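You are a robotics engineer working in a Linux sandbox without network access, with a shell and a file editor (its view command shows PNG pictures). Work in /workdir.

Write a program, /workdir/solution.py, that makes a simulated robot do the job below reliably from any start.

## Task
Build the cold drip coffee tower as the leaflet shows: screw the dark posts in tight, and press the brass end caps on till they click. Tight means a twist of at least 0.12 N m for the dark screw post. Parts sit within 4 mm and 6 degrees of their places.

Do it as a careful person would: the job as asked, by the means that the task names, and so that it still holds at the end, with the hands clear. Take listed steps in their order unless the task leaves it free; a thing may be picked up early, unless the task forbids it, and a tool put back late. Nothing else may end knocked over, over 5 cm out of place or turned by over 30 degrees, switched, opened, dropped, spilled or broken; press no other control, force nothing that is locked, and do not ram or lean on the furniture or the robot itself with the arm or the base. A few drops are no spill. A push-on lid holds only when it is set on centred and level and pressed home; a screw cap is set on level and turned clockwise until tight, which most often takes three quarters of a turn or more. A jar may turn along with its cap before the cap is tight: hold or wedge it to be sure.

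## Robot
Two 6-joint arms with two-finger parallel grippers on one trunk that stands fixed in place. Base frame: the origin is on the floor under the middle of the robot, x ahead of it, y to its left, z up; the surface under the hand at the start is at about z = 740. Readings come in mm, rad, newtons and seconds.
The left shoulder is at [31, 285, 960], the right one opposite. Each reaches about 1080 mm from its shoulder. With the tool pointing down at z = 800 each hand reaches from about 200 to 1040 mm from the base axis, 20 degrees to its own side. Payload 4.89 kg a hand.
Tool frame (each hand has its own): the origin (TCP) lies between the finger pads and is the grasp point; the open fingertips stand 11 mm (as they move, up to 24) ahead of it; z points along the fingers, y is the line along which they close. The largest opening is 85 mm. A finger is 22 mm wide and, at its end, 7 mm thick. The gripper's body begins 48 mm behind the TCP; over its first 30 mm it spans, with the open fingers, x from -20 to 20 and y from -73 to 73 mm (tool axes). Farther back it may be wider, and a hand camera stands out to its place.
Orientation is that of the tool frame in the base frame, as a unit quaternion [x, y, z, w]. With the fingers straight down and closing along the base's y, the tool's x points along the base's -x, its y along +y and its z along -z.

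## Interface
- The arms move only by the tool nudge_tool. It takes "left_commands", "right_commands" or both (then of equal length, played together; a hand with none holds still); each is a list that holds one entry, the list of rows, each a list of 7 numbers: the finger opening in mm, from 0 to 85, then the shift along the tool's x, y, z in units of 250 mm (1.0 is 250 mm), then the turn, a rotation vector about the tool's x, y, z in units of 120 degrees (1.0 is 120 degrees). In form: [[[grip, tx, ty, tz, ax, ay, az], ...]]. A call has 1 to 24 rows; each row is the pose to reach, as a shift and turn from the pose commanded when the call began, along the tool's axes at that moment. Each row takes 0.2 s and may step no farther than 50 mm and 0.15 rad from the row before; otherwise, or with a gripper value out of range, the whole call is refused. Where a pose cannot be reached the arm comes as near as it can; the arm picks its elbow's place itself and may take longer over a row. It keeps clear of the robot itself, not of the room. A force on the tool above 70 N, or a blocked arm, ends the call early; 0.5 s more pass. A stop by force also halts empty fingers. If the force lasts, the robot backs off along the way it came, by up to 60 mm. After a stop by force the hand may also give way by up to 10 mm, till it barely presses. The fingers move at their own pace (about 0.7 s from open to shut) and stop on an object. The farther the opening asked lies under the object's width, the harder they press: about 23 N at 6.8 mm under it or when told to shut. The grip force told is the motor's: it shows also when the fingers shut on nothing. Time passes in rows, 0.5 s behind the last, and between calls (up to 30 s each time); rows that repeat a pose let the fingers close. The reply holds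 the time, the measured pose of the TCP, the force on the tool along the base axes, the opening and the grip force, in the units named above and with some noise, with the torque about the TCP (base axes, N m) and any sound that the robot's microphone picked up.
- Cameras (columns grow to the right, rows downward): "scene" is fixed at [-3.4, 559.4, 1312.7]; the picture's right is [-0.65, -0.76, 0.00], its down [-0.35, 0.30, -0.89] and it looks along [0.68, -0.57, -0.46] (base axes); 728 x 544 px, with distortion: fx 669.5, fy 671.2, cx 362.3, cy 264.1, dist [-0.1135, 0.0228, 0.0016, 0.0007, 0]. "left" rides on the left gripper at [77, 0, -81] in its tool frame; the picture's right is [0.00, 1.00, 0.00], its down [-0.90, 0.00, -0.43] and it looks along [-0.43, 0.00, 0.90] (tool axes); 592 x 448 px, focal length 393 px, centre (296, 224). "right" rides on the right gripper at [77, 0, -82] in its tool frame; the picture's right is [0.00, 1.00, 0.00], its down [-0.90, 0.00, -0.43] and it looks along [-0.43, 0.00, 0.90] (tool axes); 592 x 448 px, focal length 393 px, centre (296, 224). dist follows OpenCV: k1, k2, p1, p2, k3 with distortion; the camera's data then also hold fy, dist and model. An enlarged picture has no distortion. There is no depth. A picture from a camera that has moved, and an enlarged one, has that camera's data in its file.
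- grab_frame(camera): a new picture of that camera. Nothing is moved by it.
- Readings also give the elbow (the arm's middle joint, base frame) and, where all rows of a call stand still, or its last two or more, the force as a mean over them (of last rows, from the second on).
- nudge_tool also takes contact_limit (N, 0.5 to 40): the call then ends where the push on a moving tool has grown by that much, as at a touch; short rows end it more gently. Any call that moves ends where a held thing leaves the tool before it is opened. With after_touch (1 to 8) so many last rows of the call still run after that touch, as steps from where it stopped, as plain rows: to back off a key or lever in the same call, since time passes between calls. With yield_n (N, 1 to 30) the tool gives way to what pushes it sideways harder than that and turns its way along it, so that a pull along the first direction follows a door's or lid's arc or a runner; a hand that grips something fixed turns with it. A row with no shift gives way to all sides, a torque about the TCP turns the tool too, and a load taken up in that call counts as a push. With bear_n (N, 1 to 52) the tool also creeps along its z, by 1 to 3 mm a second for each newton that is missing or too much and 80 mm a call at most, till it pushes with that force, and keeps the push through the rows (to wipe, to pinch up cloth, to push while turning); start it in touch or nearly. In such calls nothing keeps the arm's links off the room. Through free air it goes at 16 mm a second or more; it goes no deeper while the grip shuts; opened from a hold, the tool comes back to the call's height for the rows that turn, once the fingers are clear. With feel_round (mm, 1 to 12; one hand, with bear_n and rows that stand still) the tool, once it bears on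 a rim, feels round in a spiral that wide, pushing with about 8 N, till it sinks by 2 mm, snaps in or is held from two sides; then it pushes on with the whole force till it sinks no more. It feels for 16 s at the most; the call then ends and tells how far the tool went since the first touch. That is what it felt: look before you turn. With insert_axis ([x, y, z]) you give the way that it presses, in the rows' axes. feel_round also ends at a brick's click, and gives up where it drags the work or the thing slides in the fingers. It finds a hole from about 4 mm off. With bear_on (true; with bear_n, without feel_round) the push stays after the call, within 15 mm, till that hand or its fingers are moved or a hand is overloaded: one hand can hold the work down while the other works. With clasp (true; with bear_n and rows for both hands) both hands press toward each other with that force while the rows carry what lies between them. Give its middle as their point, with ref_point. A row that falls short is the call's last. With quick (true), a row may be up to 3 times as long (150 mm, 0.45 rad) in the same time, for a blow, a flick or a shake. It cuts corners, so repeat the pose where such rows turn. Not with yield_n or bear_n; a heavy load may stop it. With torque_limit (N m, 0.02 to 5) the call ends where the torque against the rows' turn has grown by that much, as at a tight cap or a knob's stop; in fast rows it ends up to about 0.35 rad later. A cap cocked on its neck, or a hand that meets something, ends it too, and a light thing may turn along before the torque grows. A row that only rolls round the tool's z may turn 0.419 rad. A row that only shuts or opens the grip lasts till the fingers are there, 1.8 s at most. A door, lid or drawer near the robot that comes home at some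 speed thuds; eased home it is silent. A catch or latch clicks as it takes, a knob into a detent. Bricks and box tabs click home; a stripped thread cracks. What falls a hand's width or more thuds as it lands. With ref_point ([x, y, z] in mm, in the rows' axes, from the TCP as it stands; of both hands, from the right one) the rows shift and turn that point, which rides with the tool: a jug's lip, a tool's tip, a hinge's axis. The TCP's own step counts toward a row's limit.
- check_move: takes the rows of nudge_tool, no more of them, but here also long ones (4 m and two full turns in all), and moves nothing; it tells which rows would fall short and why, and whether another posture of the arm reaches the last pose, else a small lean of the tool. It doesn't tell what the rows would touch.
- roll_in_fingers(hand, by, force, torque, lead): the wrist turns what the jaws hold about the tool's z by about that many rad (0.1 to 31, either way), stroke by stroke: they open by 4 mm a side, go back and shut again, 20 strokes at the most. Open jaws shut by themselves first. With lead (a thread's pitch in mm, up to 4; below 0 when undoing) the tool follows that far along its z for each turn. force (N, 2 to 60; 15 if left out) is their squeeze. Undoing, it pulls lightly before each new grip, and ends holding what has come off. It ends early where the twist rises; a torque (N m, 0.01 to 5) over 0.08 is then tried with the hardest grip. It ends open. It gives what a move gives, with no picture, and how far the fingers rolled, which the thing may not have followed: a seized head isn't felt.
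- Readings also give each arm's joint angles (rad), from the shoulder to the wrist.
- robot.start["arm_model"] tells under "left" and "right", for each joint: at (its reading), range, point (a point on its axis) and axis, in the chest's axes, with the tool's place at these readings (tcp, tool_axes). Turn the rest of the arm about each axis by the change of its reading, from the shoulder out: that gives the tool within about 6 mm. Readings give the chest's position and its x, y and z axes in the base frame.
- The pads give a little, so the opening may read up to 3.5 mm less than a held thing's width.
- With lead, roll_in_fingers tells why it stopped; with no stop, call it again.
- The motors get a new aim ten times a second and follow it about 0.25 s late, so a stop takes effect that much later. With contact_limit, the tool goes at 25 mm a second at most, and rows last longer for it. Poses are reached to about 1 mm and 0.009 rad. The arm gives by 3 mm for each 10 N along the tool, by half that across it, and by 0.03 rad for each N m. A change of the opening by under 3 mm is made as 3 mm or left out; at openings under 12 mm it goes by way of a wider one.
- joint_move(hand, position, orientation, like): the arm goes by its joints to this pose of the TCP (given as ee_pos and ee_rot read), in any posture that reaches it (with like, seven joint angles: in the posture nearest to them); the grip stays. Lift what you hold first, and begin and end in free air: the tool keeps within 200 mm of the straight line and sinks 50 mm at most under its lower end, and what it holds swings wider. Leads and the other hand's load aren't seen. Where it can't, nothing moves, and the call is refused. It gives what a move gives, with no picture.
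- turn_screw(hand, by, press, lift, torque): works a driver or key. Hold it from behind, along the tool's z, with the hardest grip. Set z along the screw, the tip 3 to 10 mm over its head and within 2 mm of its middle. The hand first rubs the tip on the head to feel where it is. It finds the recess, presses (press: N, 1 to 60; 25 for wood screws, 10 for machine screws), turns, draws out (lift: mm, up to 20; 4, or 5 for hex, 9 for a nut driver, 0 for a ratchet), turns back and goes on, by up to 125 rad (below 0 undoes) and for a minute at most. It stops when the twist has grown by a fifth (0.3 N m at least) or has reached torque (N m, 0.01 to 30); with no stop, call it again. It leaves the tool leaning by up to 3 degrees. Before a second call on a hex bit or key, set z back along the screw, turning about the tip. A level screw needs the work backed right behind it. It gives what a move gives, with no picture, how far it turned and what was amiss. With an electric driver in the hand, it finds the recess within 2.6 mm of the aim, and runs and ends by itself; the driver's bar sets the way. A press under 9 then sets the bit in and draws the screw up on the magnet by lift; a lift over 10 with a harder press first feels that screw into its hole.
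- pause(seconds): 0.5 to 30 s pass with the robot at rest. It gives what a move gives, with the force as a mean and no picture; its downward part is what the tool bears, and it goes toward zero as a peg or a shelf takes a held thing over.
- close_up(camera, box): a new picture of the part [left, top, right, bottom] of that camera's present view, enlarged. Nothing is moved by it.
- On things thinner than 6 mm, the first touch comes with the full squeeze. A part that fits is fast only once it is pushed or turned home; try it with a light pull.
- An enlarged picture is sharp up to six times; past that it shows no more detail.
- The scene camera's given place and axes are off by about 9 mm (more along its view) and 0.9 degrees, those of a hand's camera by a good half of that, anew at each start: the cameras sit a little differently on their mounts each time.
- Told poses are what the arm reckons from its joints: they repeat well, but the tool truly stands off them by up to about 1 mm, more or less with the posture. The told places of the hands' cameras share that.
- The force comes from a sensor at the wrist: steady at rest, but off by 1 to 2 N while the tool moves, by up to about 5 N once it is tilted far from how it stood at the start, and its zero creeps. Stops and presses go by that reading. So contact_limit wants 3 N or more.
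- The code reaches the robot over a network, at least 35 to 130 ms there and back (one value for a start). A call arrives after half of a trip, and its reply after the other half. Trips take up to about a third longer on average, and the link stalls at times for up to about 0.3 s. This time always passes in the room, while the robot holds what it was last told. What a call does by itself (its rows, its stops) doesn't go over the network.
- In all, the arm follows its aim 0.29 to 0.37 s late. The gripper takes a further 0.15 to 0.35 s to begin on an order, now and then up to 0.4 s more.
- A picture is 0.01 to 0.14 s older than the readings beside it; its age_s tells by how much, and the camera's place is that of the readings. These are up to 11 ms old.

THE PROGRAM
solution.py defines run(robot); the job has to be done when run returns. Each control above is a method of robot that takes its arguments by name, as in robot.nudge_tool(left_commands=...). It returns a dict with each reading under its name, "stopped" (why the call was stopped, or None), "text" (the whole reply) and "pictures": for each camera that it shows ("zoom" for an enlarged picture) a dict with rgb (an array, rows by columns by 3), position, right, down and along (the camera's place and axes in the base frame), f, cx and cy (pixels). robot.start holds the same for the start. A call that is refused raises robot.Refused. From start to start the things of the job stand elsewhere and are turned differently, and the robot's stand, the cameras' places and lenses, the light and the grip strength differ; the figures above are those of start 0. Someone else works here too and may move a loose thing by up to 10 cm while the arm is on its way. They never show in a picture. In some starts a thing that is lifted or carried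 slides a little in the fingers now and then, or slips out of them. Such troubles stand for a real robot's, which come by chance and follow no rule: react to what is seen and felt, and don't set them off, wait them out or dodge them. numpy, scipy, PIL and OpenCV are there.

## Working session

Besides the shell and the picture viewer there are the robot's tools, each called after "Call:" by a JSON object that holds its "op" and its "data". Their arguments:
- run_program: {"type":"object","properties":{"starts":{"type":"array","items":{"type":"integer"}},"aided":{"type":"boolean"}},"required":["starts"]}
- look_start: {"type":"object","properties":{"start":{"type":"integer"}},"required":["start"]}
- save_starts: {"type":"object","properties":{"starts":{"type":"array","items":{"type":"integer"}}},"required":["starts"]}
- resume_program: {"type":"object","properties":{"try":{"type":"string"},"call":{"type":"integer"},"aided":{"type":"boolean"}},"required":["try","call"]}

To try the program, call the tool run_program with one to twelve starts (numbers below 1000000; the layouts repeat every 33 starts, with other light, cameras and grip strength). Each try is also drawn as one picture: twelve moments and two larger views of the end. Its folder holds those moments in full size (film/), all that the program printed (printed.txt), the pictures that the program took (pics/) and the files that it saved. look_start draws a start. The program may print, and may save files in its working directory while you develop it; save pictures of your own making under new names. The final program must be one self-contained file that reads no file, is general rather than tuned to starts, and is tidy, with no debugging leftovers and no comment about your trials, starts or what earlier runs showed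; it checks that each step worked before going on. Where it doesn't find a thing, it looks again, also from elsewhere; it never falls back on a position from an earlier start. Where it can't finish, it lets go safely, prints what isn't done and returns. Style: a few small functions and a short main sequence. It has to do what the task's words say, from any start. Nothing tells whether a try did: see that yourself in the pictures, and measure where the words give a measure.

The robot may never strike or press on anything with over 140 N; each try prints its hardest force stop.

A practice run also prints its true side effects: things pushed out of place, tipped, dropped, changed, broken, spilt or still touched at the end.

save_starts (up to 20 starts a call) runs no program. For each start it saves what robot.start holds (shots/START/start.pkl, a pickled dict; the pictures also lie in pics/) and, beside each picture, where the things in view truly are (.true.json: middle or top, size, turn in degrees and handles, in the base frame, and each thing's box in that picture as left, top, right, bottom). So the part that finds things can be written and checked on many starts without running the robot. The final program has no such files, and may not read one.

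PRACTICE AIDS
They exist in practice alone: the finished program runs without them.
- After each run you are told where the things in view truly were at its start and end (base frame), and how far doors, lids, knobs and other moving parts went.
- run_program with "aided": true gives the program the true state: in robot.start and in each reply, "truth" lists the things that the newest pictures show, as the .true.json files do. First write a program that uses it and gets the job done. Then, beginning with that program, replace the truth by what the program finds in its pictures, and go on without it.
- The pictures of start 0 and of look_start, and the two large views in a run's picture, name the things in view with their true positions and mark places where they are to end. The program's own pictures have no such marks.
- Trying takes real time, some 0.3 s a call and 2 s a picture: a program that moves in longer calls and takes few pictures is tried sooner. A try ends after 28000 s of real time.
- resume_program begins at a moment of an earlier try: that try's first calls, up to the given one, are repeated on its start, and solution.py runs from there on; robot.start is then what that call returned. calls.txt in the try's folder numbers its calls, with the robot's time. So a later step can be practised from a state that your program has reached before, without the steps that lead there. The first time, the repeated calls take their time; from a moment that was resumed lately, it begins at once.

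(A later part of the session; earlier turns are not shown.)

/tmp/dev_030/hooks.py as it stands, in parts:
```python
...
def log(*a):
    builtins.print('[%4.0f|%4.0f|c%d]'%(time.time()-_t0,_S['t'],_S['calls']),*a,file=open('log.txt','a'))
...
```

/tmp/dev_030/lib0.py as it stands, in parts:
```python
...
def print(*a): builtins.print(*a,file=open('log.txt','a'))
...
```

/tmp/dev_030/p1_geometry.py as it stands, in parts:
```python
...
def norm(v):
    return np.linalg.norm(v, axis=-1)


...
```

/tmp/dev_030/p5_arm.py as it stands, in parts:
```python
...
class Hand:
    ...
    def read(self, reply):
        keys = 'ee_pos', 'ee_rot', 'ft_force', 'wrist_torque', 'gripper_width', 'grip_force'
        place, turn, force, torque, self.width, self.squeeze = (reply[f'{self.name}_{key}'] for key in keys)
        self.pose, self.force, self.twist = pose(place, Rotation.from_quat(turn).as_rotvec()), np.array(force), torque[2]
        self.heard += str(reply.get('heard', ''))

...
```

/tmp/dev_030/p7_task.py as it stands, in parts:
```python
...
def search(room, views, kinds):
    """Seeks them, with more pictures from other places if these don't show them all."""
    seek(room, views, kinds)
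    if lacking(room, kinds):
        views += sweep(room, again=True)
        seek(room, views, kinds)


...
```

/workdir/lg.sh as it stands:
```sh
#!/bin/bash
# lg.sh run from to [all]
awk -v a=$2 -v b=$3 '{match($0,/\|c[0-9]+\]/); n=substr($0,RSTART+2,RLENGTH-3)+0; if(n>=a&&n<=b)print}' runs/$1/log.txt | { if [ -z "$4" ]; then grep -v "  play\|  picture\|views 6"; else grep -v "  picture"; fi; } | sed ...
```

View /workdir/runs/030_start210/film.png

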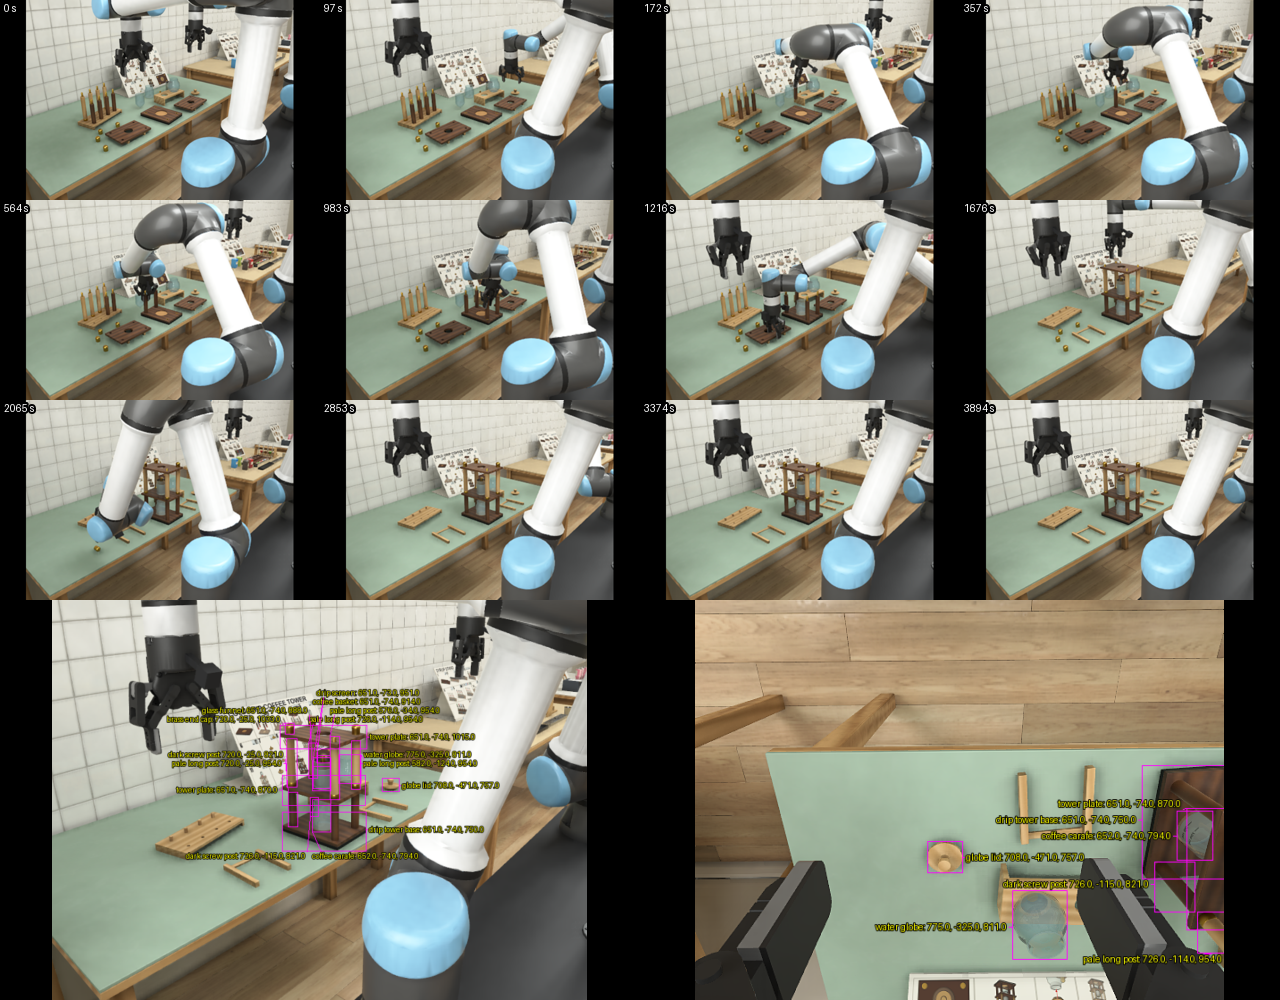

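```bash
cd /workdir; cat dev/p5*.py; cat dev/p2*.py
```

```text
# ---------------------------------------------------------------- the arms

class Trouble(Exception):
    """A step did not go as it should."""


DOWN = pose(turn=(0, np.pi, 0))
SPARE = 13.0      # how much wider than a part the fingers open
SQUEEZE = 3.5     # how far under its width they close to carry it; twice that where its weight could swing it round


def finger_tip(width):
    """How far the fingertips stand ahead of the TCP at that opening."""
    return 11 + 57.15 * (np.sqrt(1 - (0.641 - (85 - width) / 114.3) ** 2) - 0.7675)


def hand_balls(opening, width=None):
    """Balls (x, y, z, radius) that fill the hand, the pads first, with the fingers as long as they get at width."""
    y, tip = opening / 2, finger_tip(opening if width is None else width)
    finger = [(x, y + 3.5, tip - back, 3.5) for x in (-7, 0, 7) for back in (3.5, 11, 20, 32)]
    finger += [(0, y + 7.5, tip - back, 6.5) for back in (16, 27, 38)]
    finger += [(x, b, c, 11) for x in (-8, 8) for b, c in (
        (y + 6, tip - 54), (y + 20, tip - 54), (y / 2 + 38, tip / 2 - 67), (56, -82))]
    finger += [(x, 12.7 + k * (y - 5.9), k * (tip + 33) - 79, 7) for x in (-11, 0, 11) for k in (0.35, 0.55, 0.75)]
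    body = [(0, 0, -68, 20), (0, 20, -68, 20), (0, -20, -68, 20), (0, 0, -112, 43), (0, 0, -150, 45), (0, 0, -195, 50),
            (-40, 0, -86, 18), (-40, 0, -112, 18), (84, 8, -93, 25), (84, -8, -93, 25), (55, 0, -120, 20)]
    return np.array([(a, side * b, c, r) for a, b, c, r in finger for side in (-1, 1)] + body, float)


PADS = 24


def tool_pose(q):
    """Poses from rows of x, y, z, yaw, tilt and roll; with no turn the fingers point down."""
    T = np.tile(DOWN, (len(q), 1, 1))
    T[:, :3, :3] = Rotation.from_euler('ZYX', q[:, 3:] * [1, -1, 1]).as_matrix() @ DOWN[:3, :3]
    T[:, :3, 3] = q[:, :3]
    return T


def arm_posture(side, tools):
    """For each pose of the tool: balls that fill the arm, how hard the pose is to reach, and the last joint's angle."""
    root, along = np.array([60, 420 * side, 960]), tools[:, :3, 2]
    hub = tools[:, :3, 3] - 242 * along
    away = norm(hub[:, :2] - root[:2])
    swing = np.arctan2(hub[:, 1] - root[1], hub[:, 0] - root[0]) + side * np.arcsin(134 / np.maximum(away, 135))
    out = np.c_[np.cos(swing), np.sin(swing), 0 * swing]
    across = np.cross(UP, out)
    link = unit(np.cross(along, across))
    inward = -side * across
    wrist = hub - 100 * link - 134 * inward
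    span = norm(wrist - root)
    lift = np.arcsin((wrist[:, 2] - root[2]) / span) + np.arccos(np.clip((425 ** 2 + span ** 2 - 392 ** 2) / (850 * span), -1, 1))
    elbow = root + 425 * (np.cos(lift)[:, None] * out + np.sin(lift)[:, None] * UP)
    centres = [hub, hub - 50 * link, wrist + 134 * inward, wrist + 70 * inward]
    centres += [wrist + k * (elbow - wrist) for k in np.linspace(0, 1, 7)]
    centres += [elbow + 138 * inward + k * (root - elbow) for k in (0, 0.2, 0.4, 0.6)]
    radii = np.r_[[60] * 4, np.linspace(60, 72, 7), [78] * 4]
    roll = np.arctan2(-(tools[:, :3, 1] * link).sum(1), -(tools[:, :3, 0] * link).sum(1))
    lean = abs((along * across).sum(1))
    reachable = (span < 802) & (away > 310) & (abs(roll) < 166 * DEG) & (lean < 0.85) & (along[:, 2] < -0.4)
    strain = ramp(span, 760, 802) + ramp(away, 370, 310) + ramp(abs(roll), 2.3, 2.9) / 2 + ramp(lean, 0.4, 0.85)
    return np.stack(centres, 1), radii, np.where(reachable, strain, np.inf), roll


class Hand:
    """One arm with its gripper and camera. load is the part that it holds, with its pose in the tool's frame."""

    def __init__(self, robot, name, side):
        self.robot, self.name, self.side = robot, name, side
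        self.grip, self.load, self.heard = 85.0, None, ''
        self.came_from, self.first_sight, self.slide, self.levered = None, None, 0.0, False
        self.mount_error, self.table_tint = np.eye(4), None
        self.read(robot.start)
        self.mount = inv(self.pose) @ camera_pose(robot.start['pictures'][name])

    def read(self, reply):
        keys = 'ee_pos', 'ee_rot', 'ft_force', 'wrist_torque', 'gripper_width', 'grip_force'
        place, turn, force, torque, self.width, self.squeeze = (reply[f'{self.name}_{key}'] for key in keys)
        self.pose, self.force, self.twist = pose(place, Rotation.from_quat(turn).as_rotvec()), np.array(force), torque[2]
        self.heard += str(reply.get('heard', ''))

    def picture(self):
        return View(self, self.robot.grab_frame(camera=self.name)['pictures'][self.name])

    def config(self, tool):
        """x, y, z, yaw, tilt and roll of that pose, with a yaw that the last joint reaches without unwinding."""
        angles = Rotation.from_matrix(tool[:3, :3] @ DOWN[:3, :3]).as_euler('ZYX') * [1, -1, 1]
        roll = arm_posture(self.side, tool[None])[3][0]
        angles[0] = roll + wrap(angles[0] - roll)
        return np.r_[tool[:3, 3], angles]

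    def play(self, poses, **limits):
        """One call through these poses; tells whether it was stopped."""
        rows = [[self.grip, *T[:3, 3] / 250, *turn_of(T) / (120 * DEG)] for T in inv(self.pose) @ np.array(poses)]
        try:
            reply = self.robot.nudge_tool(**{f'{self.name}_commands': [np.array(rows).tolist()]}, **limits)
        except self.robot.Refused as refusal:
            raise Trouble(f'a move was refused ({refusal})')
        self.read(reply)
        if self.load and self.squeeze < 1:
            self.load = None
            raise Trouble('the part slipped out of the fingers')
        return bool(reply['stopped'])

        if opening != self.grip:
            self.grip = float(opening)
            self.play(self.pose[None])

    def glide(self, goal, step=None, **limits):
        """Goes straight to the goal, easing in and out, by at most step a row; tells whether it was stopped on the way."""
        step, turn = step or (14 if self.load else 40), 0.08 if self.load else 0.12
        start, end = self.config(self.pose), self.config(goal)
        rows = max(norm(end[:3] - start[:3]) / step, norm(end[3:] - start[3:]) / turn)
        calls = int(rows / 21) + 1
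        count = int(rows / calls) + 3
        ease = np.cumsum([min(k + 1, count - k, 3) for k in range(count)])
        for target in np.linspace(start, end, calls + 1)[1:]:
            here = self.config(self.pose)
            if self.play(tool_pose(here + np.outer(ease / ease[-1], target - here)), **limits):
                return True
        return False

    def move(self, goal, within=3.0, **limits):
        """Glides to the goal and makes sure that it is there; where it meets something, it draws back."""
        start, force = self.pose, norm(self.force)
        for _ in range(3):
            if self.glide(goal, **limits) or norm(self.force) > force + 14:
                self.glide(moved(self.pose, 30 * unit((start - self.pose)[:3, 3])), 6)
                raise Trouble(f'the {self.name} hand met something')
            miss = inv(self.pose) @ goal
            if max(norm(miss[:3, 3]), 100 * norm(turn_of(miss))) < within:
                return
        if norm(miss[:3, 3]) > 3:
            raise Trouble(f'the {self.name} hand fell short')

# ---------------------------------------------------------------- the kit

def ring(x, y, z, radius, count):
    """Points on a level circle and their tangents."""
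    a = (np.arange(count) + 0.5) * 2 * np.pi / count
    return np.c_[x + radius * np.cos(a), y + radius * np.sin(a), z + 0 * a], np.c_[-np.sin(a), np.cos(a), 0 * a]


def line(start, end, step):
    """Points on a straight line and their tangents."""
    count = int(norm(end - start) / step) + 1
    t = (np.arange(count)[:, None] + 0.5) / count
    return start + t * (end - start), np.tile(unit(end - start), (count, 1))


def stack(curves):
    return [np.concatenate(column) for column in zip(*curves)]


class Round:
    """A turned part, given by (radius, height) pairs from its foot to its top.

    bands: the heights between which it may be gripped. hollow: radius and depth of its mouth.
    tilts: the angles in degrees at which it comes to rest when it has fallen over.
    mirror: the height up to which it mirrors the table and so has no colour of its own.
    pin: the height from which it is a brass pin.
    """

    def __init__(self, name, colours, profile, bands, tilts, hollow=None, mirror=-np.inf, pin=np.inf):
        self.name, self.colours, self.bands, self.hollow, self.mirror, self.pin = name, colours, bands, hollow, mirror, pin
        self.rests, self.tilts = [(0, TABLE)], [0, *tilts]
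        self.r, self.z = np.array(profile, float).T
        self.height = self.z[-1]
        self.middle = UP * self.height / 2
        self.size = np.hypot(self.r.max(), self.height / 2)
        self.levels = np.unique(np.r_[self.z[1:] - 0.02, self.z[:-1] + 0.02, np.arange(0.5, self.height, 2)])
        self.end_for_end = pose(2 * UP * np.average(np.arange(self.height), weights=self.radius_at(np.arange(self.height)) ** 4), (0, np.pi, 0))
        self.hull = stack([ring(0, 0, z, r, 16) for r, z in profile])[0]
        self.skin = stack([ring(0, 0, z, self.radius_at(z), 12) for z in self.levels])[0]
        slopes = np.arctan2(np.diff(np.r_[0, self.z, self.height]), np.diff(np.r_[0, self.r, 0]))
        self.creases = self.z[abs(np.diff(slopes)) > 32 * DEG]

    def yaws(self, tilt):
        return np.arange(0, 360, 360 if tilt % 180 == 0 else 15) * DEG

    def radius_at(self, z):
        return np.interp(z, self.z + 1e-6 * np.arange(len(self.z)), self.r, left=0, right=0)

    def gap(self, points):
        """Distance from points in the part's frame to the part."""
        r, z = np.hypot(points[..., 0], points[..., 1]), points[..., 2]
        best = np.full(r.shape, np.inf)
        for r0, z0, r1, z1 in zip(np.r_[0, self.r], np.r_[0, self.z], np.r_[self.r, 0], np.r_[self.z, self.height]):
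            t = np.clip(((r - r0) * (r1 - r0) + (z - z0) * (z1 - z0)) / ((r1 - r0) ** 2 + (z1 - z0) ** 2), 0, 1)
            best = np.minimum(best, (r - r0 - t * (r1 - r0)) ** 2 + (z - z0 - t * (z1 - z0)) ** 2)
        gap = np.sqrt(best) * np.where(r < self.radius_at(z), -1, 1)
        if self.hollow:
            to_wall = np.hypot(self.hollow[0] - r, np.maximum(z - self.height, 0))
            gap = np.where(r < self.hollow[0], np.maximum(gap, np.minimum(to_wall, z - self.height + self.hollow[1])), gap)
        return gap

    def balls(self):
        """Balls (x, y, z, radius) that fill out the part's skin."""
        balls = []
        for z in np.linspace(4, self.height - 4, int(self.height / 11) + 2):
            r = self.radius_at(np.array([z - 3, z, z + 3])).max()
            size = min(r if r < 12 else 6, z, self.height - z)
            points = ring(0, 0, z, r - size, 1 if r == size else int(4 + r / 4))[0]
            balls.append(np.c_[points, np.full(len(points), size)])
        return np.vstack(balls)

    def cuts(self, points, eye):
        """For the sight lines to these points: whether the part lies before the point, and anywhere on the line."""
        way = points - eye
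        t = (self.levels - eye[2]) / np.where(abs(way[:, 2:]) < 1e-6, 1e-6, way[:, 2:])
        t = np.c_[t, -(way[:, :2] @ eye[:2]) / np.maximum(norm(way[:, :2]) ** 2, 1e-9)]
        x, y, z = (eye[k] + t * way[:, k:k + 1] for k in range(3))
        r = np.hypot(x, y)
        hit = r < self.radius_at(z) - 0.25
        solid = (r > self.hollow[0] + 0.25) | (z < self.height - self.hollow[1] - 0.25) if self.hollow else True
        return (hit & solid & (t < 1)).any(1), hit.any(1)

    def hides(self, points, eye):
        return self.cuts(points, eye)[0] & (self.colours[0] != 'glass')

    def edges(self, eye):
        """The edges seen from eye: points, tangents, and which of them belong to the outline."""
        mouth = [(self.hollow[0], self.height)] if self.hollow else []
        curves = [ring(0, 0, z, r, int(10 + 1.3 * r)) for r, z in [*zip(self.r, self.z), *mouth]]
        away, bearing = max(norm(eye[:2]), 1e-6), np.arctan2(eye[1], eye[0])
        for r0, z0, r1, z1 in zip(self.r, self.z, self.r[1:], self.z[1:]):
            cosine = (r0 + (r1 - r0) * (eye[2] - z0) / (z1 - z0)) / away if z1 - z0 > 1 else 2
            for a in bearing + np.arccos(cosine) * np.array([-1, 1]) if abs(cosine) < 1 else ():
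                curves.append(line(*np.array([[r * np.cos(a), r * np.sin(a), z] for r, z in ((r0, z0), (r1, z1))]), 4))
        points, tangents = stack(curves)
        hidden, inner = self.cuts(points, eye)
        if self.colours[0] == 'glass':
            seen = ~inner | (points[:, 2] == self.height)
        else:
            seen = ~hidden & (~inner | np.isin(points[:, 2], self.creases))
        return points[seen], tangents[seen], (~inner & (points[:, 2] > self.mirror))[seen]


class Slab:
    """A board with round holes (x, y, radius) in its top; through is the radius of an open hole in its middle."""

    def __init__(self, name, colours, box, holes=(), through=0, rest=(0, TABLE)):
        self.name, self.colours, self.holes, self.through = name, colours, holes, through
        self.rests, self.tilts, self.mirror, self.pin = [rest], [rest[0]], -np.inf, np.inf
        self.half, self.height = np.array(box) / 2, box[2]
        self.middle = UP * self.height / 2
        self.size = norm(self.half)
        self.hull = np.vstack([self.corners(0), self.corners(self.height)])

    def yaws(self, tilt):
        return np.arange(-90, 90, 6) * DEG if abs(tilt) < 45 else [0.0]

    def corners(self, z, inset=0.0):
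        a, b = self.half[:2] - inset
        return np.array([[a, b, z], [-a, b, z], [-a, -b, z], [a, -b, z]])

    def border(self, z, inset, step):
        corners = self.corners(z, inset)
        return stack([line(p, q, step) for p, q in zip(corners, np.roll(corners, -1, 0))])

    def gap(self, points):
        q = abs(points - self.middle) - self.half
        gap = norm(np.maximum(q, 0)) + np.minimum(q.max(-1), 0)
        inside = self.through - norm(points[..., :2])
        return np.where(inside > 0, np.hypot(inside, np.maximum(q[..., 2], 0)), gap)

    def balls(self):
        points = np.vstack([self.corners(5, 4), self.border(5, 5, 14)[0], self.border(5, 28, 18)[0]])
        return np.c_[points, np.full(len(points), 5.0)]

    def hides(self, points, eye):
        hidden = np.zeros(len(points), bool)
        for z in (0.5, self.height - 0.5):
            t = (z - eye[2]) / (points[:, 2:] - eye[2] + 1e-9)
            hidden |= (t[:, 0] > 0) & (t[:, 0] < 0.998) & (self.gap(eye + t * (points - eye)) < 0)
        return hidden

    def edges(self, eye):
        rim = self.border(self.height, 0, 9)
        points, tangents = stack([rim] + [ring(x, y, self.height, r, int(10 + 0.9 * r)) for x, y, r in self.holes])
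        return points, tangents, np.arange(len(points)) < len(rim[0])


CORNERS = np.array([[72, 45], [-72, 45], [-72, -45], [72, -45]], float)

BASE = Slab('base', ('dark',), (190, 130, 20), [(0, 0, 33.3)] + [(x, y, r) for x, y in CORNERS for r in (4.2, 7.5)])
PLATE = Slab('plate', ('dark',), (184, 124, 10), [(0, 0, 21.9)] + [(x, y, 5.6) for x, y in CORNERS], 22, (0, TABLE + 14))
BATTEN = Slab('batten', ('pale',), (12, 120, 14))
RACK = Slab('rack', ('pale', 'dark'), (236, 116, 20))
STAND = Slab('stand', ('pale',), (184, 92, 46), [(-44, 0, 22), (44, 0, 22)])
LEAFLET = Slab('leaflet', ('white',), (297, 420, 4), rest=(-60, TABLE))

DARK_POST = Round('dark post', ('dark', 'brass'), [
    (3, 0), (4, 2), (4, 8), (11, 8), (11, 112), (10, 113), (4.9, 113), (4.9, 134), (3, 138)], [(50, 113), (8, 55)], [90], pin=113)
PALE_POST = Round('pale post', ('pale', 'brass'), [
    (11, 0), (11, 136), (4.9, 136), (4.9, 153), (3, 157)], [(70, 136), (0, 75)], [90], pin=136)
CARAFE = Round('carafe', ('glass', 'haze'), [
    (27.5, 0), (31.8, 4), (31.8, 46), (24.5, 63.5), (26.2, 76)], [(4, 47)], [90, 101, 180])
FUNNEL = Round('funnel', ('glass', 'haze'), [
    (4.3, 0), (5, 9), (16, 17), (20.7, 22), (20.7, 30), (28, 30), (28, 86)], [(30, 86)], [53, 92, 180], (26, 52))
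BASKET = Round('basket', ('steel', 'coffee', 'haze'), [(20, 0), (23.8, 4), (24, 70)], [(4, 70)], [90, 180], (22, 10), 54)
SCREEN = Round('screen', ('brass',), [(19, 0), (20, 1), (20, 3), (6, 3), (6, 23)], [(3, 23), (0, 3)], [125, 180])
CAP = Round('cap', ('brass',), [
    (10.1, 0), (10.1, 12), (11.2, 16), (11.2, 18.6), (9.9, 20.8), (6, 24), (0.5, 25)], [(0, 21)], [86, 146, 180])
GLOBE = Round('globe', ('glass', 'haze'), [
    (3, 0), (3, 6), (7, 6), (7, 20), (21, 28), (21, 38), (27, 38), (34.7, 52), (38.6, 60), (41, 75), (39.5, 89),
    (34.8, 101), (26.7, 111), (27, 126)], [(110, 126), (28, 38), (6, 20)], [59, 85, 109, 180], (24.5, 20))
LID = Round('lid', ('pale',), [
    (21.3, 0), (23, 2), (23, 8), (29, 8), (29, 13.5), (7.8, 15), (7.8, 24), (11, 28.5), (9.7, 35)],
    [(24, 35), (8, 14)], [137, 180])

# Points on the coffee in the basket, and points on its steel bottom.
COFFEE, BASKET_BOTTOM = (stack([ring(0, 0, z, radius, 20) for radius in (6, 14)])[0] for z in (60.5, -0.5))

# Where brass begins (1) or ends (-1) along a post: the height, and the radii of the edges that may bound it in a picture.
SEAMS = {
    DARK_POST: [(1, 113, (4.9, 10.5)), (-1, 138, (3, -3))],
    PALE_POST: [(-1, 14, (11,)), (1, 135, (4.9, 10.5)), (-1, 157, (3, -3))],
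}

# What is on the table, in the order in which it is looked for.
BOARDS = [PLATE, PLATE, BASE]
KIT = BOARDS + [LEAFLET, RACK] + 4 * [DARK_POST, PALE_POST] + [STAND, BASKET, CARAFE, GLOBE, FUNNEL, LID, SCREEN] + 4 * [CAP]

# The places on a holder where a part may stand, in the holder's frame.
PEGS = [(x, y) for x in (-84, -28, 28, 84) for y in (-30, 30)]
PERCHES = {
    (DARK_POST, RACK): [(x, y, 12) for x, y in PEGS], (PALE_POST, RACK): [(x, y, 20) for x, y in PEGS],
    (GLOBE, STAND): [(-44, 0, 8), (44, 0, 8)], (FUNNEL, STAND): [(-44, 0, 18), (44, 0, 18)],
    (FUNNEL, BASE): [(0, 0, 16)], (PLATE, BATTEN): [(50, 0, 14)],
}

# The leaflet's steps: the part, where it goes on the base, and the height of its foot above the base's.
MIDDLE = [(0, 0)]
STEPS = [
    (DARK_POST, CORNERS, 12), (CARAFE, MIDDLE, 16), (PLATE, MIDDLE, 125), (FUNNEL, MIDDLE, 105),
    (BASKET, MIDDLE, 139), (SCREEN, MIDDLE, 199), (PALE_POST, CORNERS, 135), (PLATE, MIDDLE, 271),
    (CAP, CORNERS, 281), (GLOBE, MIDDLE, 240), (LID, MIDDLE, 358),
]
PARTS = [step[0] for step in STEPS]
CARRIERS = {BASKET: FUNNEL, SCREEN: BASKET, LID: GLOBE}     # parts that go into the mouth of another


class Thing:
    """Something in the room: its kind and where it was last seen. What is doubted has to be found anew."""

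    def __init__(self, kind, where):
        self.kind, self.pose, self.doubted = kind, where, False

    @property
    def middle(self):
        return apply(self.pose, self.kind.middle)

    def gap(self, points):
        return self.kind.gap(apply(inv(self.pose), points))

    def balls(self):
        balls = self.kind.balls()
        return np.c_[apply(self.pose, balls[:, :3]), balls[:, 3]]

    def edges(self, eye):
        """Points, tangents, a point just inside each, and which belong to the outline."""
        points, tangents, outline = self.kind.edges(apply(inv(self.pose), eye))
        inside = points * [0, 0, 0.96] + 0.04 * self.kind.middle
        return apply(self.pose, points), tangents @ self.pose[:3, :3].T, apply(self.pose, inside), outline

    def hides(self, points, eye):
        """Which of the points it hides from eye."""
        near = norm(np.cross(unit(points - eye), self.middle - eye)) < self.kind.size
        if near.any():
            back = inv(self.pose)
            near[near] = self.kind.hides(apply(back, points[near]), apply(back, eye))
        return near


def resting(kind, x, y, level, tilt=0.0, yaw=0.0):
    """The pose with the part's middle over (x, y), its top leaning towards yaw and its lowest point on that level."""
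    T = upright(0, 0, 0, yaw) @ pose(turn=(0, tilt, 0))
    return moved(T, [*([x, y] - apply(T, kind.middle)[:2]), level - apply(T, kind.hull)[:, 2].min()])
```

```bash
cd /workdir; cat dev/sg.py; ls runs/030_start210/pics | sed -n 1,5p; ls runs/030_start210/pics | wc -l; ./lg.sh 030_start210 630 742 all | cut -c1-200 | grep -v "play l.*g85\|play r.*g85" | head -90
```

```text
# sg.py run:n[:after] ... : sheet of pictures, with the world known at picture 'after' (none: raw)
exec(open('/workdir/dev/off.py').read())
ims=[]
for a in sys.argv[1:]:
    r,n,*b=a.split(':'); run='runs/'+r; S=states(run); ns=sorted(S); n=min(k for k in ns if k>=int(n))
    room=room_of(S[min([k for k in ns if k>=int(b[0])] or [ns[-1]])][1]) if b else None
    room,v=view_at(run,n,room,S); ims.append(draw(v,room.things if b else []))
sheet(ims,'pics/v.png',3,592)
000_left.json
000_left.png
000_right.json
000_right.png
000_scene.json
914
c630] play l 8 {'contact_limit': 12} (608.8 332.2 815.9 y0 t0) err [ 0.4 -1. -0.1] g35 w35.6 sq0 [-0.6, 0.7, 0.3] tw 0.01 
c631] play l 3 {'contact_limit': 12} (607.6 333.8 815.9 y-0 t0) err [-0.8 0.6 -0.1] g35 w35.6 sq0 [-0.5, 0.4, -0.2] tw 0.0 
c632] play l 3 {'contact_limit': 12} (608.2 332.8 815.9 y-0 t-0) err [-0.2 -0.4 -0.1] g35 w35.6 sq0 [-0.3, 0.3, -0.2] tw 0.01 
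c633] play l 14 {'contact_limit': 8} (609.3 333.4 770.9 y0 t-0) err [ 0.9 0.2 -0.1] g35 w35.6 sq0 [0.2, 0.8, 0.1] tw 0.01 
c634] play l 1 (609.2 333.3 770.9 y0 t-0) err [-0.1 -0.1 0. ] g19 w22.8 sq19 [0.1, 0.9, -0.2] tw 0.01 
c636] play l 8 (608.7 333.2 806.5 y0 t-0) err [-0.5 -0.1 0.6] g19 w13.6 sq0 [-0.1, 0.5, -0.5] tw -0.01 ng left the tool; the commanded pose is now the measured one
c636] PRINT Trouble: the part slipped out of the fingers.
c681] follow base 17 views 6 score 0.77 moved [ 0.9 -0.3 0. ] [0. 0. 0.3] (650.2 -74.0 740.0 y3.7 t0.0) 
c681] follow leaflet 1 views 6 score 0.86 moved [-0. -0.6 0. ] [-0. -0. -0.1] (1073.7 -340.5 868.6 y-0.2 t60.0) 
c681] follow rack 1 views 6 score 0.93 moved [0.8 0.3 0. ] [0. 0. 0.2] (884.4 166.0 740.0 y-76.4 t0.0) 
c681] follow stand 1 views 6 score 0.79 moved [-0.2 0.4 0. ] (776.4 -280.5 740.0 y88.0 t0.0) 
c681] follow globe 1 views 6 score 0.64 moved [-0. -0.1 0. ] (774.6 -325.1 748.0 y88.0 t0.0) 
c681] follow lid 1 views 6 score 0.82 moved [-0.1 -0.3 0. ] (707.9 -471.1 740.0 y0.0 t0.0) 
c681] follow cap 1 views 6 score 0.85 moved [-0.2 0.4 0. ] (739.9 163.0 740.0 y0.0 t0.0) 
c681] find cap (589.4 323.8 740.0 y0.0 t0.0) 0.64 
c688] find cap (592.5 322.4 763.3 y-30.0 t142.0) 0.92 4.4s
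c688] best_plan cap cost 2.8 left w22 hc2.7 from (739.9 163.0 740.0 y0.0 t0.0) pick (739.9 163.0 771.0 y-15 t-0) lift 35 place (581.3 -123.5 1052.0 y-41 t0) drop 35 stroke 0.0
c690] follow base 11 0.80 moved [-1.5 -0.6 0. ] [ 0. 0. -0.1] (648.7 -74.6 740.0 y3.6 t0.0) 
c691] play l 1 (541.7 -73.6 1231.5 y-0 t10) err [0. 0.1 0. ] g35 w35.6 sq0 [0.1, 0.3, -0.1] tw -0.02 
c692] play l 14 (719.2 137.9 878.8 y-13 t1) err [-0.8 -1.4 -1.5] g35 w35.6 sq0 [0.0, 0.3, 0.1] tw 0.01 
c693] play l 12 {'contact_limit': 12} (739.5 162.9 841.2 y-15 t-0) err [-0.4 -0.1 0.2] g35 w35.6 sq0 [0.0, 0.4, 0.2] tw 0.0 
c694] follow cap 1 0.75 moved [0.3 0.4 0. ] (740.2 163.4 740.0 y0.0 t0.0) 
c695] play l 8 {'contact_limit': 12} (740.1 163.4 815.4 y-15 t-0) err [-0.1 0. -0.6] g35 w35.6 sq0 [0.0, 0.5, -0.2] tw 0.0 
c696] play l 14 {'contact_limit': 8} (740.4 163.2 771.4 y-15 t0) err [ 0.2 -0.2 0.4] g35 w35.6 sq0 [-0.5, 0.3, 0.3] tw 0.0 
c697] play l 1 (740.5 163.2 771.5 y-15 t0) err [0.1 0. 0.1] g19 w22.4 sq18 [-0.4, 0.3, 0.2] tw 0.0 
c699] play l 8 (740.4 163.4 806.7 y-15 t0) err [-0.1 0.2 0.2] g19 w22.4 sq18 [-0.2, 0.5, -0.6] tw -0.02 
c700] play l 23 (739.7 163.3 1087.1 y-15 t-0) err [-0.7 -0.1 0.1] g19 w22.4 sq18 [0.0, 0.5, -1.0] tw -0.01 
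c701] play l 14 (660.3 19.6 1086.1 y-28 t0) err [-0.2 -0.3 -1. ] g19 w22.4 sq19 [-0.1, 0.5, -0.3] tw -0.01 
c702] play l 14 (581.3 -123.1 1087.9 y-42 t0) err [0. 0.4 0.9] g19 w22.4 sq18 [-0.3, 1.1, -0.1] tw 0.0 
c703] inspect_load cap slid 0.0 nominal 
c703] follow base 11 0.75 moved [1.3 0.5 0. ] (650.0 -74.1 740.0 y3.6 t0.0) 
c704] play l 3 (580.5 -124.0 1088.0 y-41 t0) err [-0.5 -0.5 1. ] g19 w22.4 sq18 [-0.3, 0.4, -0.3] tw -0.01 
c705] play l 3 (580.8 -122.8 1086.3 y-41 t-0) err [-0.2 0.7 -0.7] g19 w22.4 sq18 [-0.3, 0.4, -0.3] tw 0.0 
c706] play l 3 (581.3 -123.9 1087.2 y-41 t-0) err [ 0.3 -0.4 0.2] g19 w22.4 sq19 [-0.5, 0.7, -0.7] tw -0.01 
c707] play l 13 {'contact_limit': 6} (581.2 -123.8 1056.8 y-41 t0) err [ 0.2 -0.3 -0.2] g19 w22.4 sq19 [-0.4, 0.6, 0.1] tw 0.0 
c708] play l 15 {'contact_limit': 5} (580.7 -123.1 1052.9 y-41 t0) err [-0.3 0.4 10.9] g19 w22.4 sq18 [-0.5, 0.4, 0.7] tw -0.01 ose now lies on the row's line, as far along as
c708] lower high 0.9 
c709] play l 1 (580.7 -123.1 1052.9 y-41 t0) err g0 w22.4 sq25 [-0.5, 0.5, 0.0] tw 0.0 
c710] play l 20 {'contact_limit': 14} (581.5 -123.8 1048.6 y-41 t0) err [ 0.8 -0.7 9.7] g0 w22.0 sq24 [-0.5, 0.6, 2.0] tw -0.01 ose now lies on the row's line, as far along as
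c711] play l 20 {'contact_limit': 24} (581.2 -123.3 1044.0 y-42 t1) err [-0.3 0.5 9.4] g0 w22.0 sq24 [0.2, 1.6, 17.0] tw 0.0 snap 
c711] press_home True 
c712] play l 1 (581.2 -123.2 1044.1 y-42 t1) err [0. 0.1 0.1] g35 w35.6 sq0 [0.0, 0.6, 0.3] tw 0.0 
c713] play l 11 {'contact_limit': 15} (580.7 -123.4 1104.8 y-42 t0) err [-0.1 -0.7 -9.3] g35 w35.6 sq0 [-0.1, 1.1, -0.3] tw -0.01 
c714] follow base 11 0.80 moved [-0.1 -0. 0. ] [ 0. 0. -0.2] (649.9 -74.1 740.0 y3.4 t0.0) 
c714] follow cap 1 0.76 moved [-0.8 0.1 0. ] (580.2 -123.4 1021.0 y3.6 t0.0) 
c714] install DONE cap (580.6 -123.2 1021.0 y3.4 t0.0) 2.6s
c714] best_plan cap NONE 
c714] best_plan cap NONE 
c714] best_plan cap NONE 
c714] best_plan cap NONE 
c714] best_plan cap NONE 
c714] best_plan cap cost 4.0 left w22 hc2.7 from (592.5 322.4 763.3 y-30.0 t142.0) pick (579.8 329.8 775.5 y-30 t22) lift 35 place (646.3 360.0 768.9 y-0 t-34) drop 35 stroke 
c715] play l 1 (580.7 -123.4 1104.7 y-42 t0) err [ 0. 0. -0.1] g35 w35.6 sq0 [-0.3, 0.9, -0.2] tw -0.01 
c716] play l 14 (556.2 343.1 1103.4 y-30 t22) err [-0.8 0.3 -1.3] g35 w35.6 sq0 [-0.9, 0.6, -0.2] tw -0.01 
c717] play l 8 (557.6 342.7 890.3 y-30 t22) err [ 0.6 -0.1 -0.1] g35 w35.6 sq0 [-0.9, 0.7, -0.3] tw 0.02 
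c718] play l 12 {'contact_limit': 12} (557.4 342.8 840.2 y-30 t22) err [ 0.4 0. -0.2] g35 w35.6 sq0 [-1.2, 0.9, 0.0] tw -0.01 
c719] follow cap 1 0.79 moved [-0.4 0.3 -0.2] [ 1.2 2. -0.5] (592.5 322.4 762.7 y-30.5 t139.7) 
c720] play l 7 {'contact_limit': 12} (567.2 337.3 817.8 y-31 t20) err [ 0.1 0.1 -0.1] g35 w35.6 sq0 [-1.3, 0.6, 0.0] tw 0.01 
c721] play l 14 {'contact_limit': 8} (579.6 329.1 775.5 y-30 t20) err [-0.6 -0.5 -0. ] g35 w35.6 sq0 [-0.8, 0.6, 0.4] tw 0.01 
c722] play l 1 (580.2 329.7 775.8 y-30 t20) err [0.6 0.6 0.3] g18 w20.9 sq19 [-1.1, 0.3, 0.3] tw 0.02 
c724] play l 8 (579.5 329.2 810.3 y-30 t20) err [-0.7 -0.5 -0.5] g18 w20.9 sq19 [-0.9, 0.3, -0.9] tw 0.01 
c725] play l 16 (646.5 360.0 810.1 y0 t-34) err [ 0.2 0. -0.2] g18 w20.9 sq18 [0.8, 0.5, -0.8] tw 0.03 
c726] play l 3 (646.8 360.2 804.9 y0 t-34) err [0.5 0.2 1. ] g18 w20.9 sq19 [0.6, 1.2, -0.6] tw 0.1 
c727] inspect_load cap slid 0.0 nominal 
c728] play l 3 (646.1 359.5 803.5 y-0 t-34) err [-0.2 -0.5 -0.4] g18 w20.9 sq19 [0.7, 1.5, -0.6] tw 0.13 
c729] play l 12 {'contact_limit': 6} (646.2 360.0 773.5 y0 t-34) err [-0.1 0. -0.4] g18 w20.9 sq19 [0.2, 0.8, -0.2] tw 0.07 
c730] play l 15 {'contact_limit': 5} (646.4 360.1 770.7 y0 t-34) err [ 0.1 0.1 11.8] g18 w20.9 sq19 [0.3, 1.0, 0.3] tw 0.09 ose now lies on the row's line, as far along as the
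c730] lower high 1.8 
c731] play l 1 (646.4 360.1 770.7 y0 t-34) err g34 w34.4 sq0 [0.3, 0.6, 0.0] tw 0.06 
c732] play l 11 {'contact_limit': 15} (685.0 360.3 828.6 y0 t-34) err [-0.5 0.5 -0.2] g34 w34.4 sq0 [0.0, 1.2, -0.9] tw 0.09 
c741] find cap (644.2 359.9 750.7 y179.4 t86.5) 0.91 3.5s
c741] set_aside cap True 5.4s
c741] best_plan cap cost 7.4 left w22 hc4.1 from (644.2 359.9 750.7 y179.4 t86.5) pick (614.4 360.2 771.7 y-1 t26) lift 35 place (556.7 -29.5 1052.0 y-192 t-60) drop 35 stroke
c742] play l 1 (634.2 367.8 857.6 y75 t-10) err [-0.2 0.1 -0.1] g35 w35.1 sq0 [-1.0, 0.7, 0.0] tw 0.02 
```

```bash
cd /workdir; python dev/sg.py 030_start210:754 030_start210:756 030_start210:758 030_start210:760 030_start210:762 030_start210:764 030_start210:766 030_start210:768 030_start210:770 030_start210:788 030_start210:790 030_start210:792; cat runs/030_start210/printed.txt | tail -20
```

```text
Trouble: the part slipped out of the fingers.
Trouble: the part slipped out of the fingers.
Trouble: the part slipped out of the fingers.
Trouble: no cap is to be found.
Trouble: no cap is to be found.
Trouble: no cap is to be found.
Trouble: no cap is to be found.
Trouble: no cap is to be found.
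Trouble: no cap is to be found.
Not built in: cap, globe, lid.
```

View /workdir/pics/v.png

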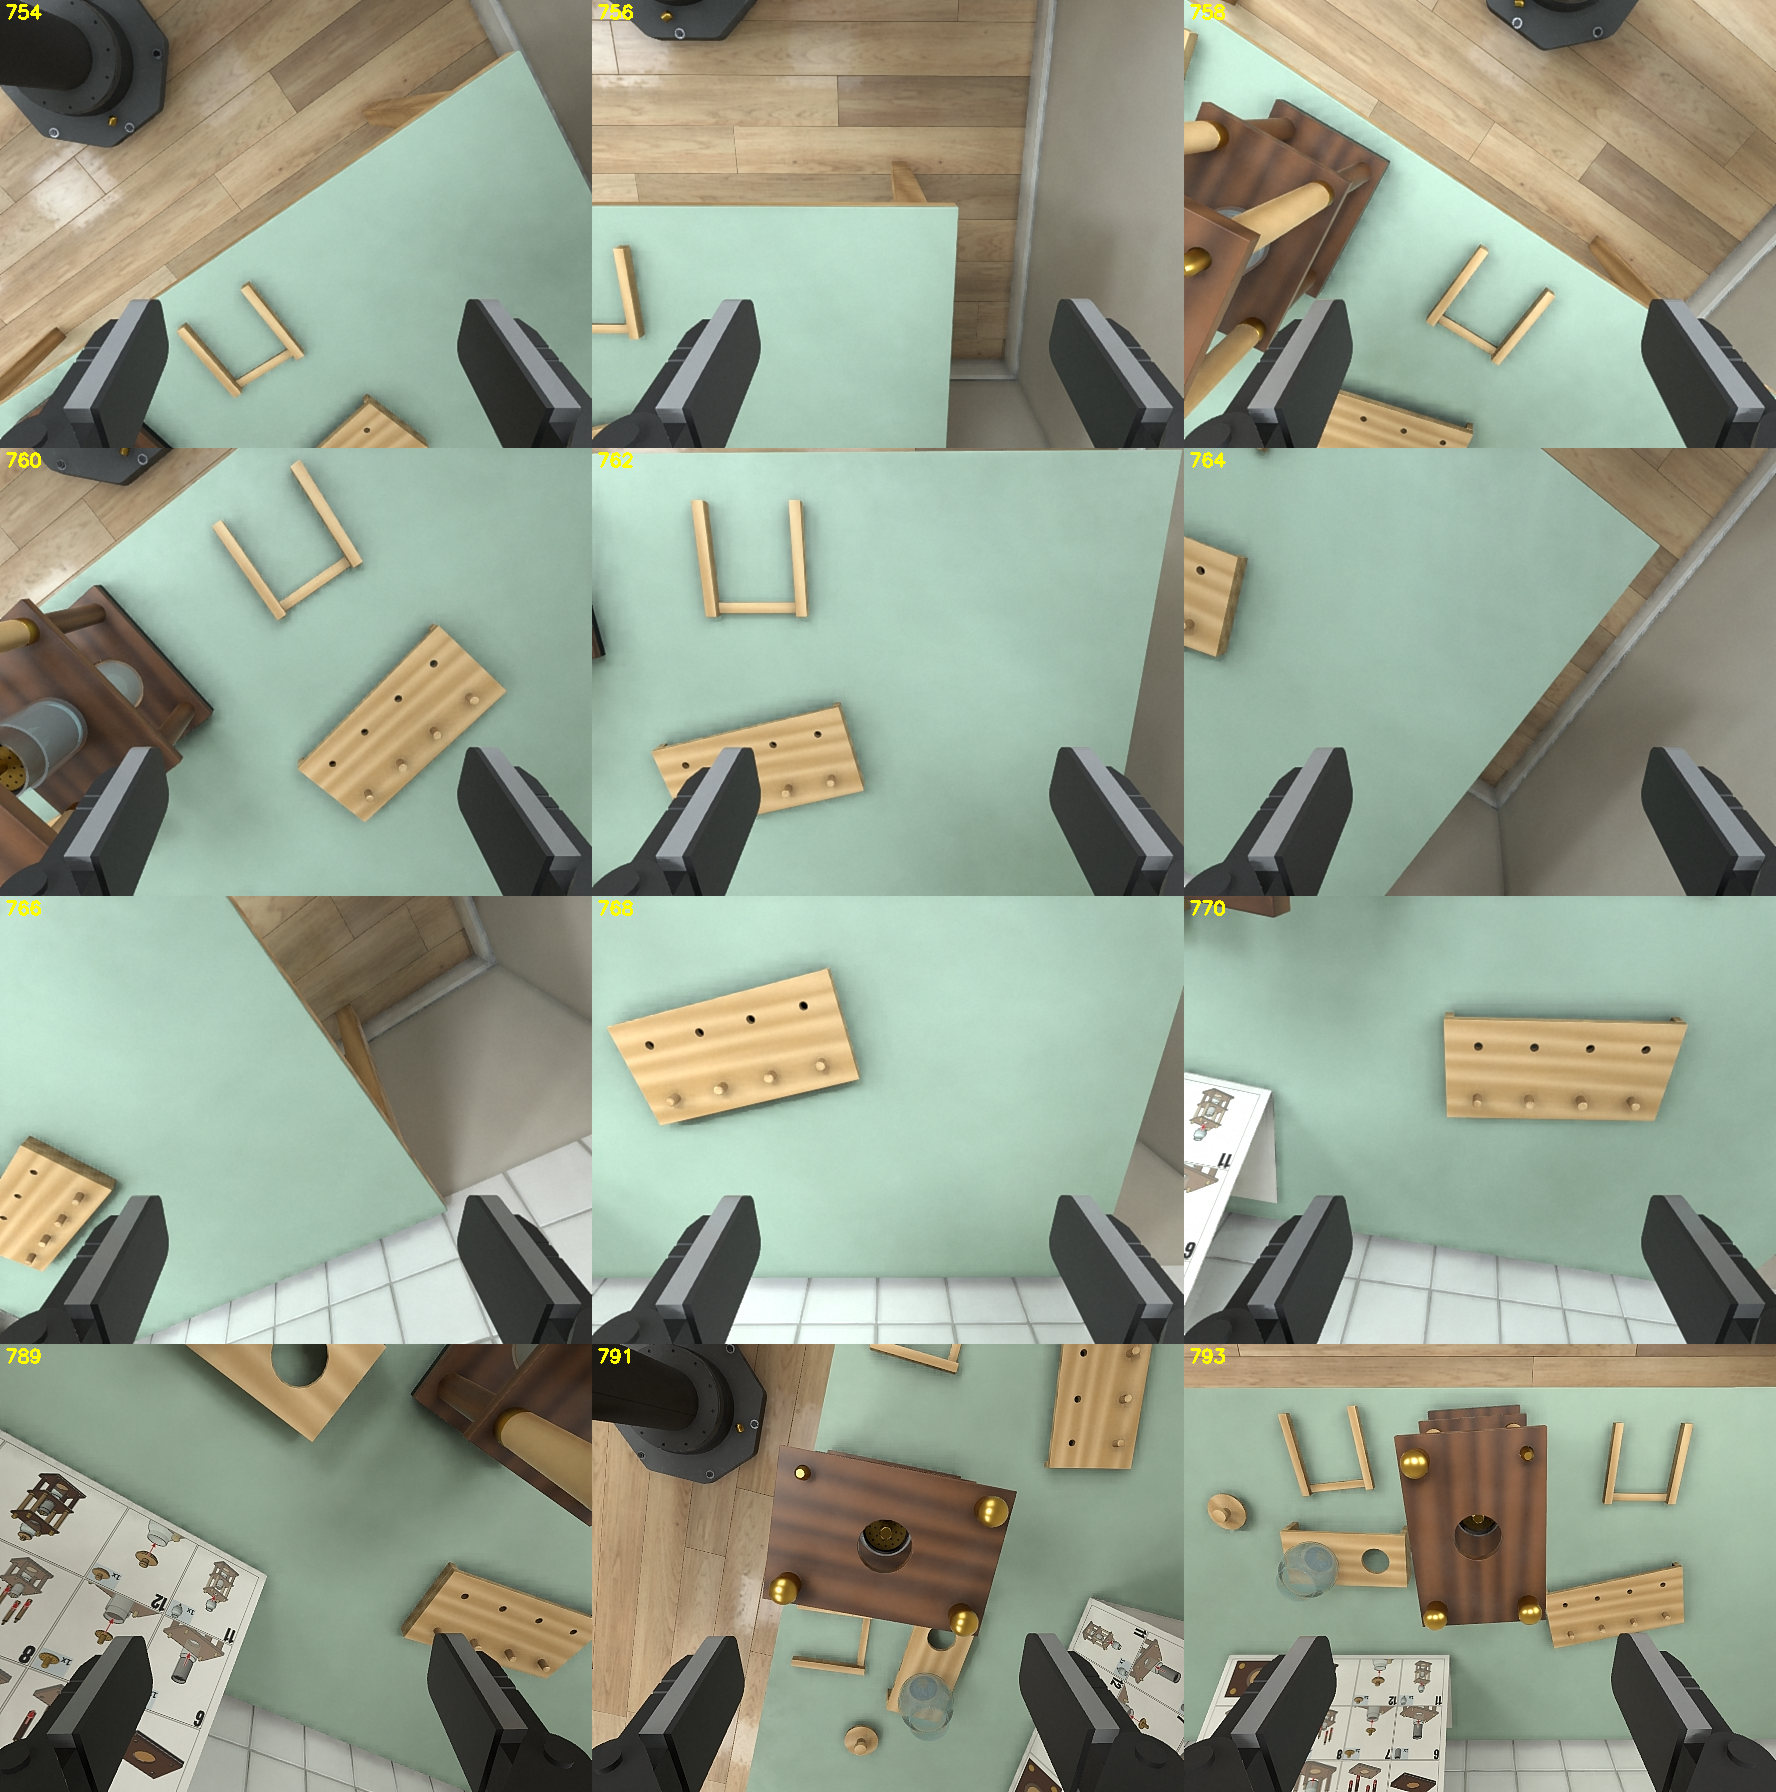

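```bash
cd /workdir; cat > dev/t_slips.py <<'EOF'
import re,glob,sys,collections
import numpy as np
rows=[]
for f in sorted(glob.glob('/workdir/runs/*/log.txt')):
    run=f.split('/')[-2]
    if int(run[:3])<int(sys.argv[1]): continue
    L=open(f).read().split('\n'); plan=None; cur=None; prev=None
    for l in L:
        m=re.search(r'best_plan (.+?) cost \S+ (\w+) w(\d+) hc(\S+) from \((\S+) (\S+) (\S+) y(\S+) t(\S+)\) pick \((\S+) (\S+) (\S+) y(\S+) t(\S+)\)',l)
        if m: plan=m.groups(); plans=globals().setdefault('plans',[]); plans.append(plan)
        m=re.search(r'c(\d+)\] play (\w) (\d+).*?\((\S+) (\S+) (\S+) y(\S+) t(\S+)\) err.* g(\d+) w(\S+) sq(\d+)',l)
        if m:
            c,h,n,x,y,z,yw,t,g,w,sq=m.groups(); p=np.array([x,y,z],float); g=int(g); w=float(w); sq=int(sq)
            if cur is None and n=='1' and sq>=1 and g>0 and g<w and plan:
                cand=[q for q in plans[-40:] if np.linalg.norm(np.array(q[9:12],float)-p)<12]
                if cand: cur=dict(run=run,c=int(c),plan=cand[-1],w0=w,ws=[w],p0=p,slip=None,t=float(t))
            elif cur is not None:
                if 'left the tool' in l or (sq<1 and g<cur['w0']-1 and g>0): cur['slip']=(int(c),p); rows.append(cur); cur=None
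                elif g>cur['w0']: rows.append(cur); cur=None
                else: cur['ws'].append(w)
st=collections.defaultdict(lambda:[0,0])
for r in rows:
    k=(r['plan'][0],'up' if float(r['plan'][8])<20 else 'lying' if float(r['plan'][8])<110 else 'over', round(float(r['plan'][3])))
    st[k][0]+=1; st[k][1]+=r['slip'] is not None
for k in sorted(st): print(k,st[k])
if len(sys.argv)>2:
  for r in rows:
    if r['plan'][0]==sys.argv[2] and (r['slip'] or float(r['plan'][8])>20 or np.ptp(r['ws'][1:] or [0])>0.9):
        print(r['run'],r['c'],'hc',r['plan'][3],'tilt',r['plan'][8],'tool',r['t'],'z',r['p0'][2],r['ws'][:7],'SLIP %s %s'%(r['slip'][0]-r['c'],(r['slip'][1]-r['p0']).round()) if r['slip'] else '')
EOF
python dev/t_slips.py 14 cap
```

```text
(no output)
```

```bash
cd /workdir; grep -m3 -n "best_plan cap cost" runs/030_start210/log.txt; grep -m3 "play l  *1 " runs/030_start210/log.txt; ls runs/*/log.txt | wc -l
```

```text
781:[1155|1676|c573] best_plan cap cost 2.9 left w22 hc2.6 from (747.6 263.4 740.0 y0.0 t0.0) pick (744.7 263.4 770.7 y-0 t15) lift 35 place (722.5 -112.8 1051.7 y-26 t15) drop 35 stroke 0.0 4.9s
818:[1217|1748|c600] best_plan cap cost 2.9 left w22 hc2.6 from (698.6 311.6 740.0 y0.0 t0.0) pick (695.8 311.6 770.7 y-0 t15) lift 35 place (716.5 -23.3 1051.7 y-27 t15) drop 35 stroke 0.0 5.2s
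853:[1269|1814|c626] best_plan cap cost 2.8 left w22 hc2.7 from (608.4 332.9 740.0 y0.0 t0.0) pick (608.4 332.9 771.0 y-0 t0) lift 35 place (580.1 -122.8 1052.0 y-42 t0) drop 35 stroke 0.0 3.9s
[ 259| 138|c59]   play l 1  (627.0 -72.3 984.1 y-0 t-10) err [0.1 0.2 0. ] g35 w34.9 sq0 [0.0, 0.2, 0.1] tw 0.01  
[ 266| 154|c66]   play l 1  (833.6 242.4 854.6 y-17 t15) err [0.1 0.  0.1] g18 w22.0 sq19 [-0.3, 0.1, 0.7] tw 0.02  
[ 375| 348|c108]   play l 1  (728.6 -108.4 852.4 y-32 t15) err [ 0. -0.  0.] g0 w21.1 sq25 [-0.4, -0.6, 0.2] tw 0.23  
101
```

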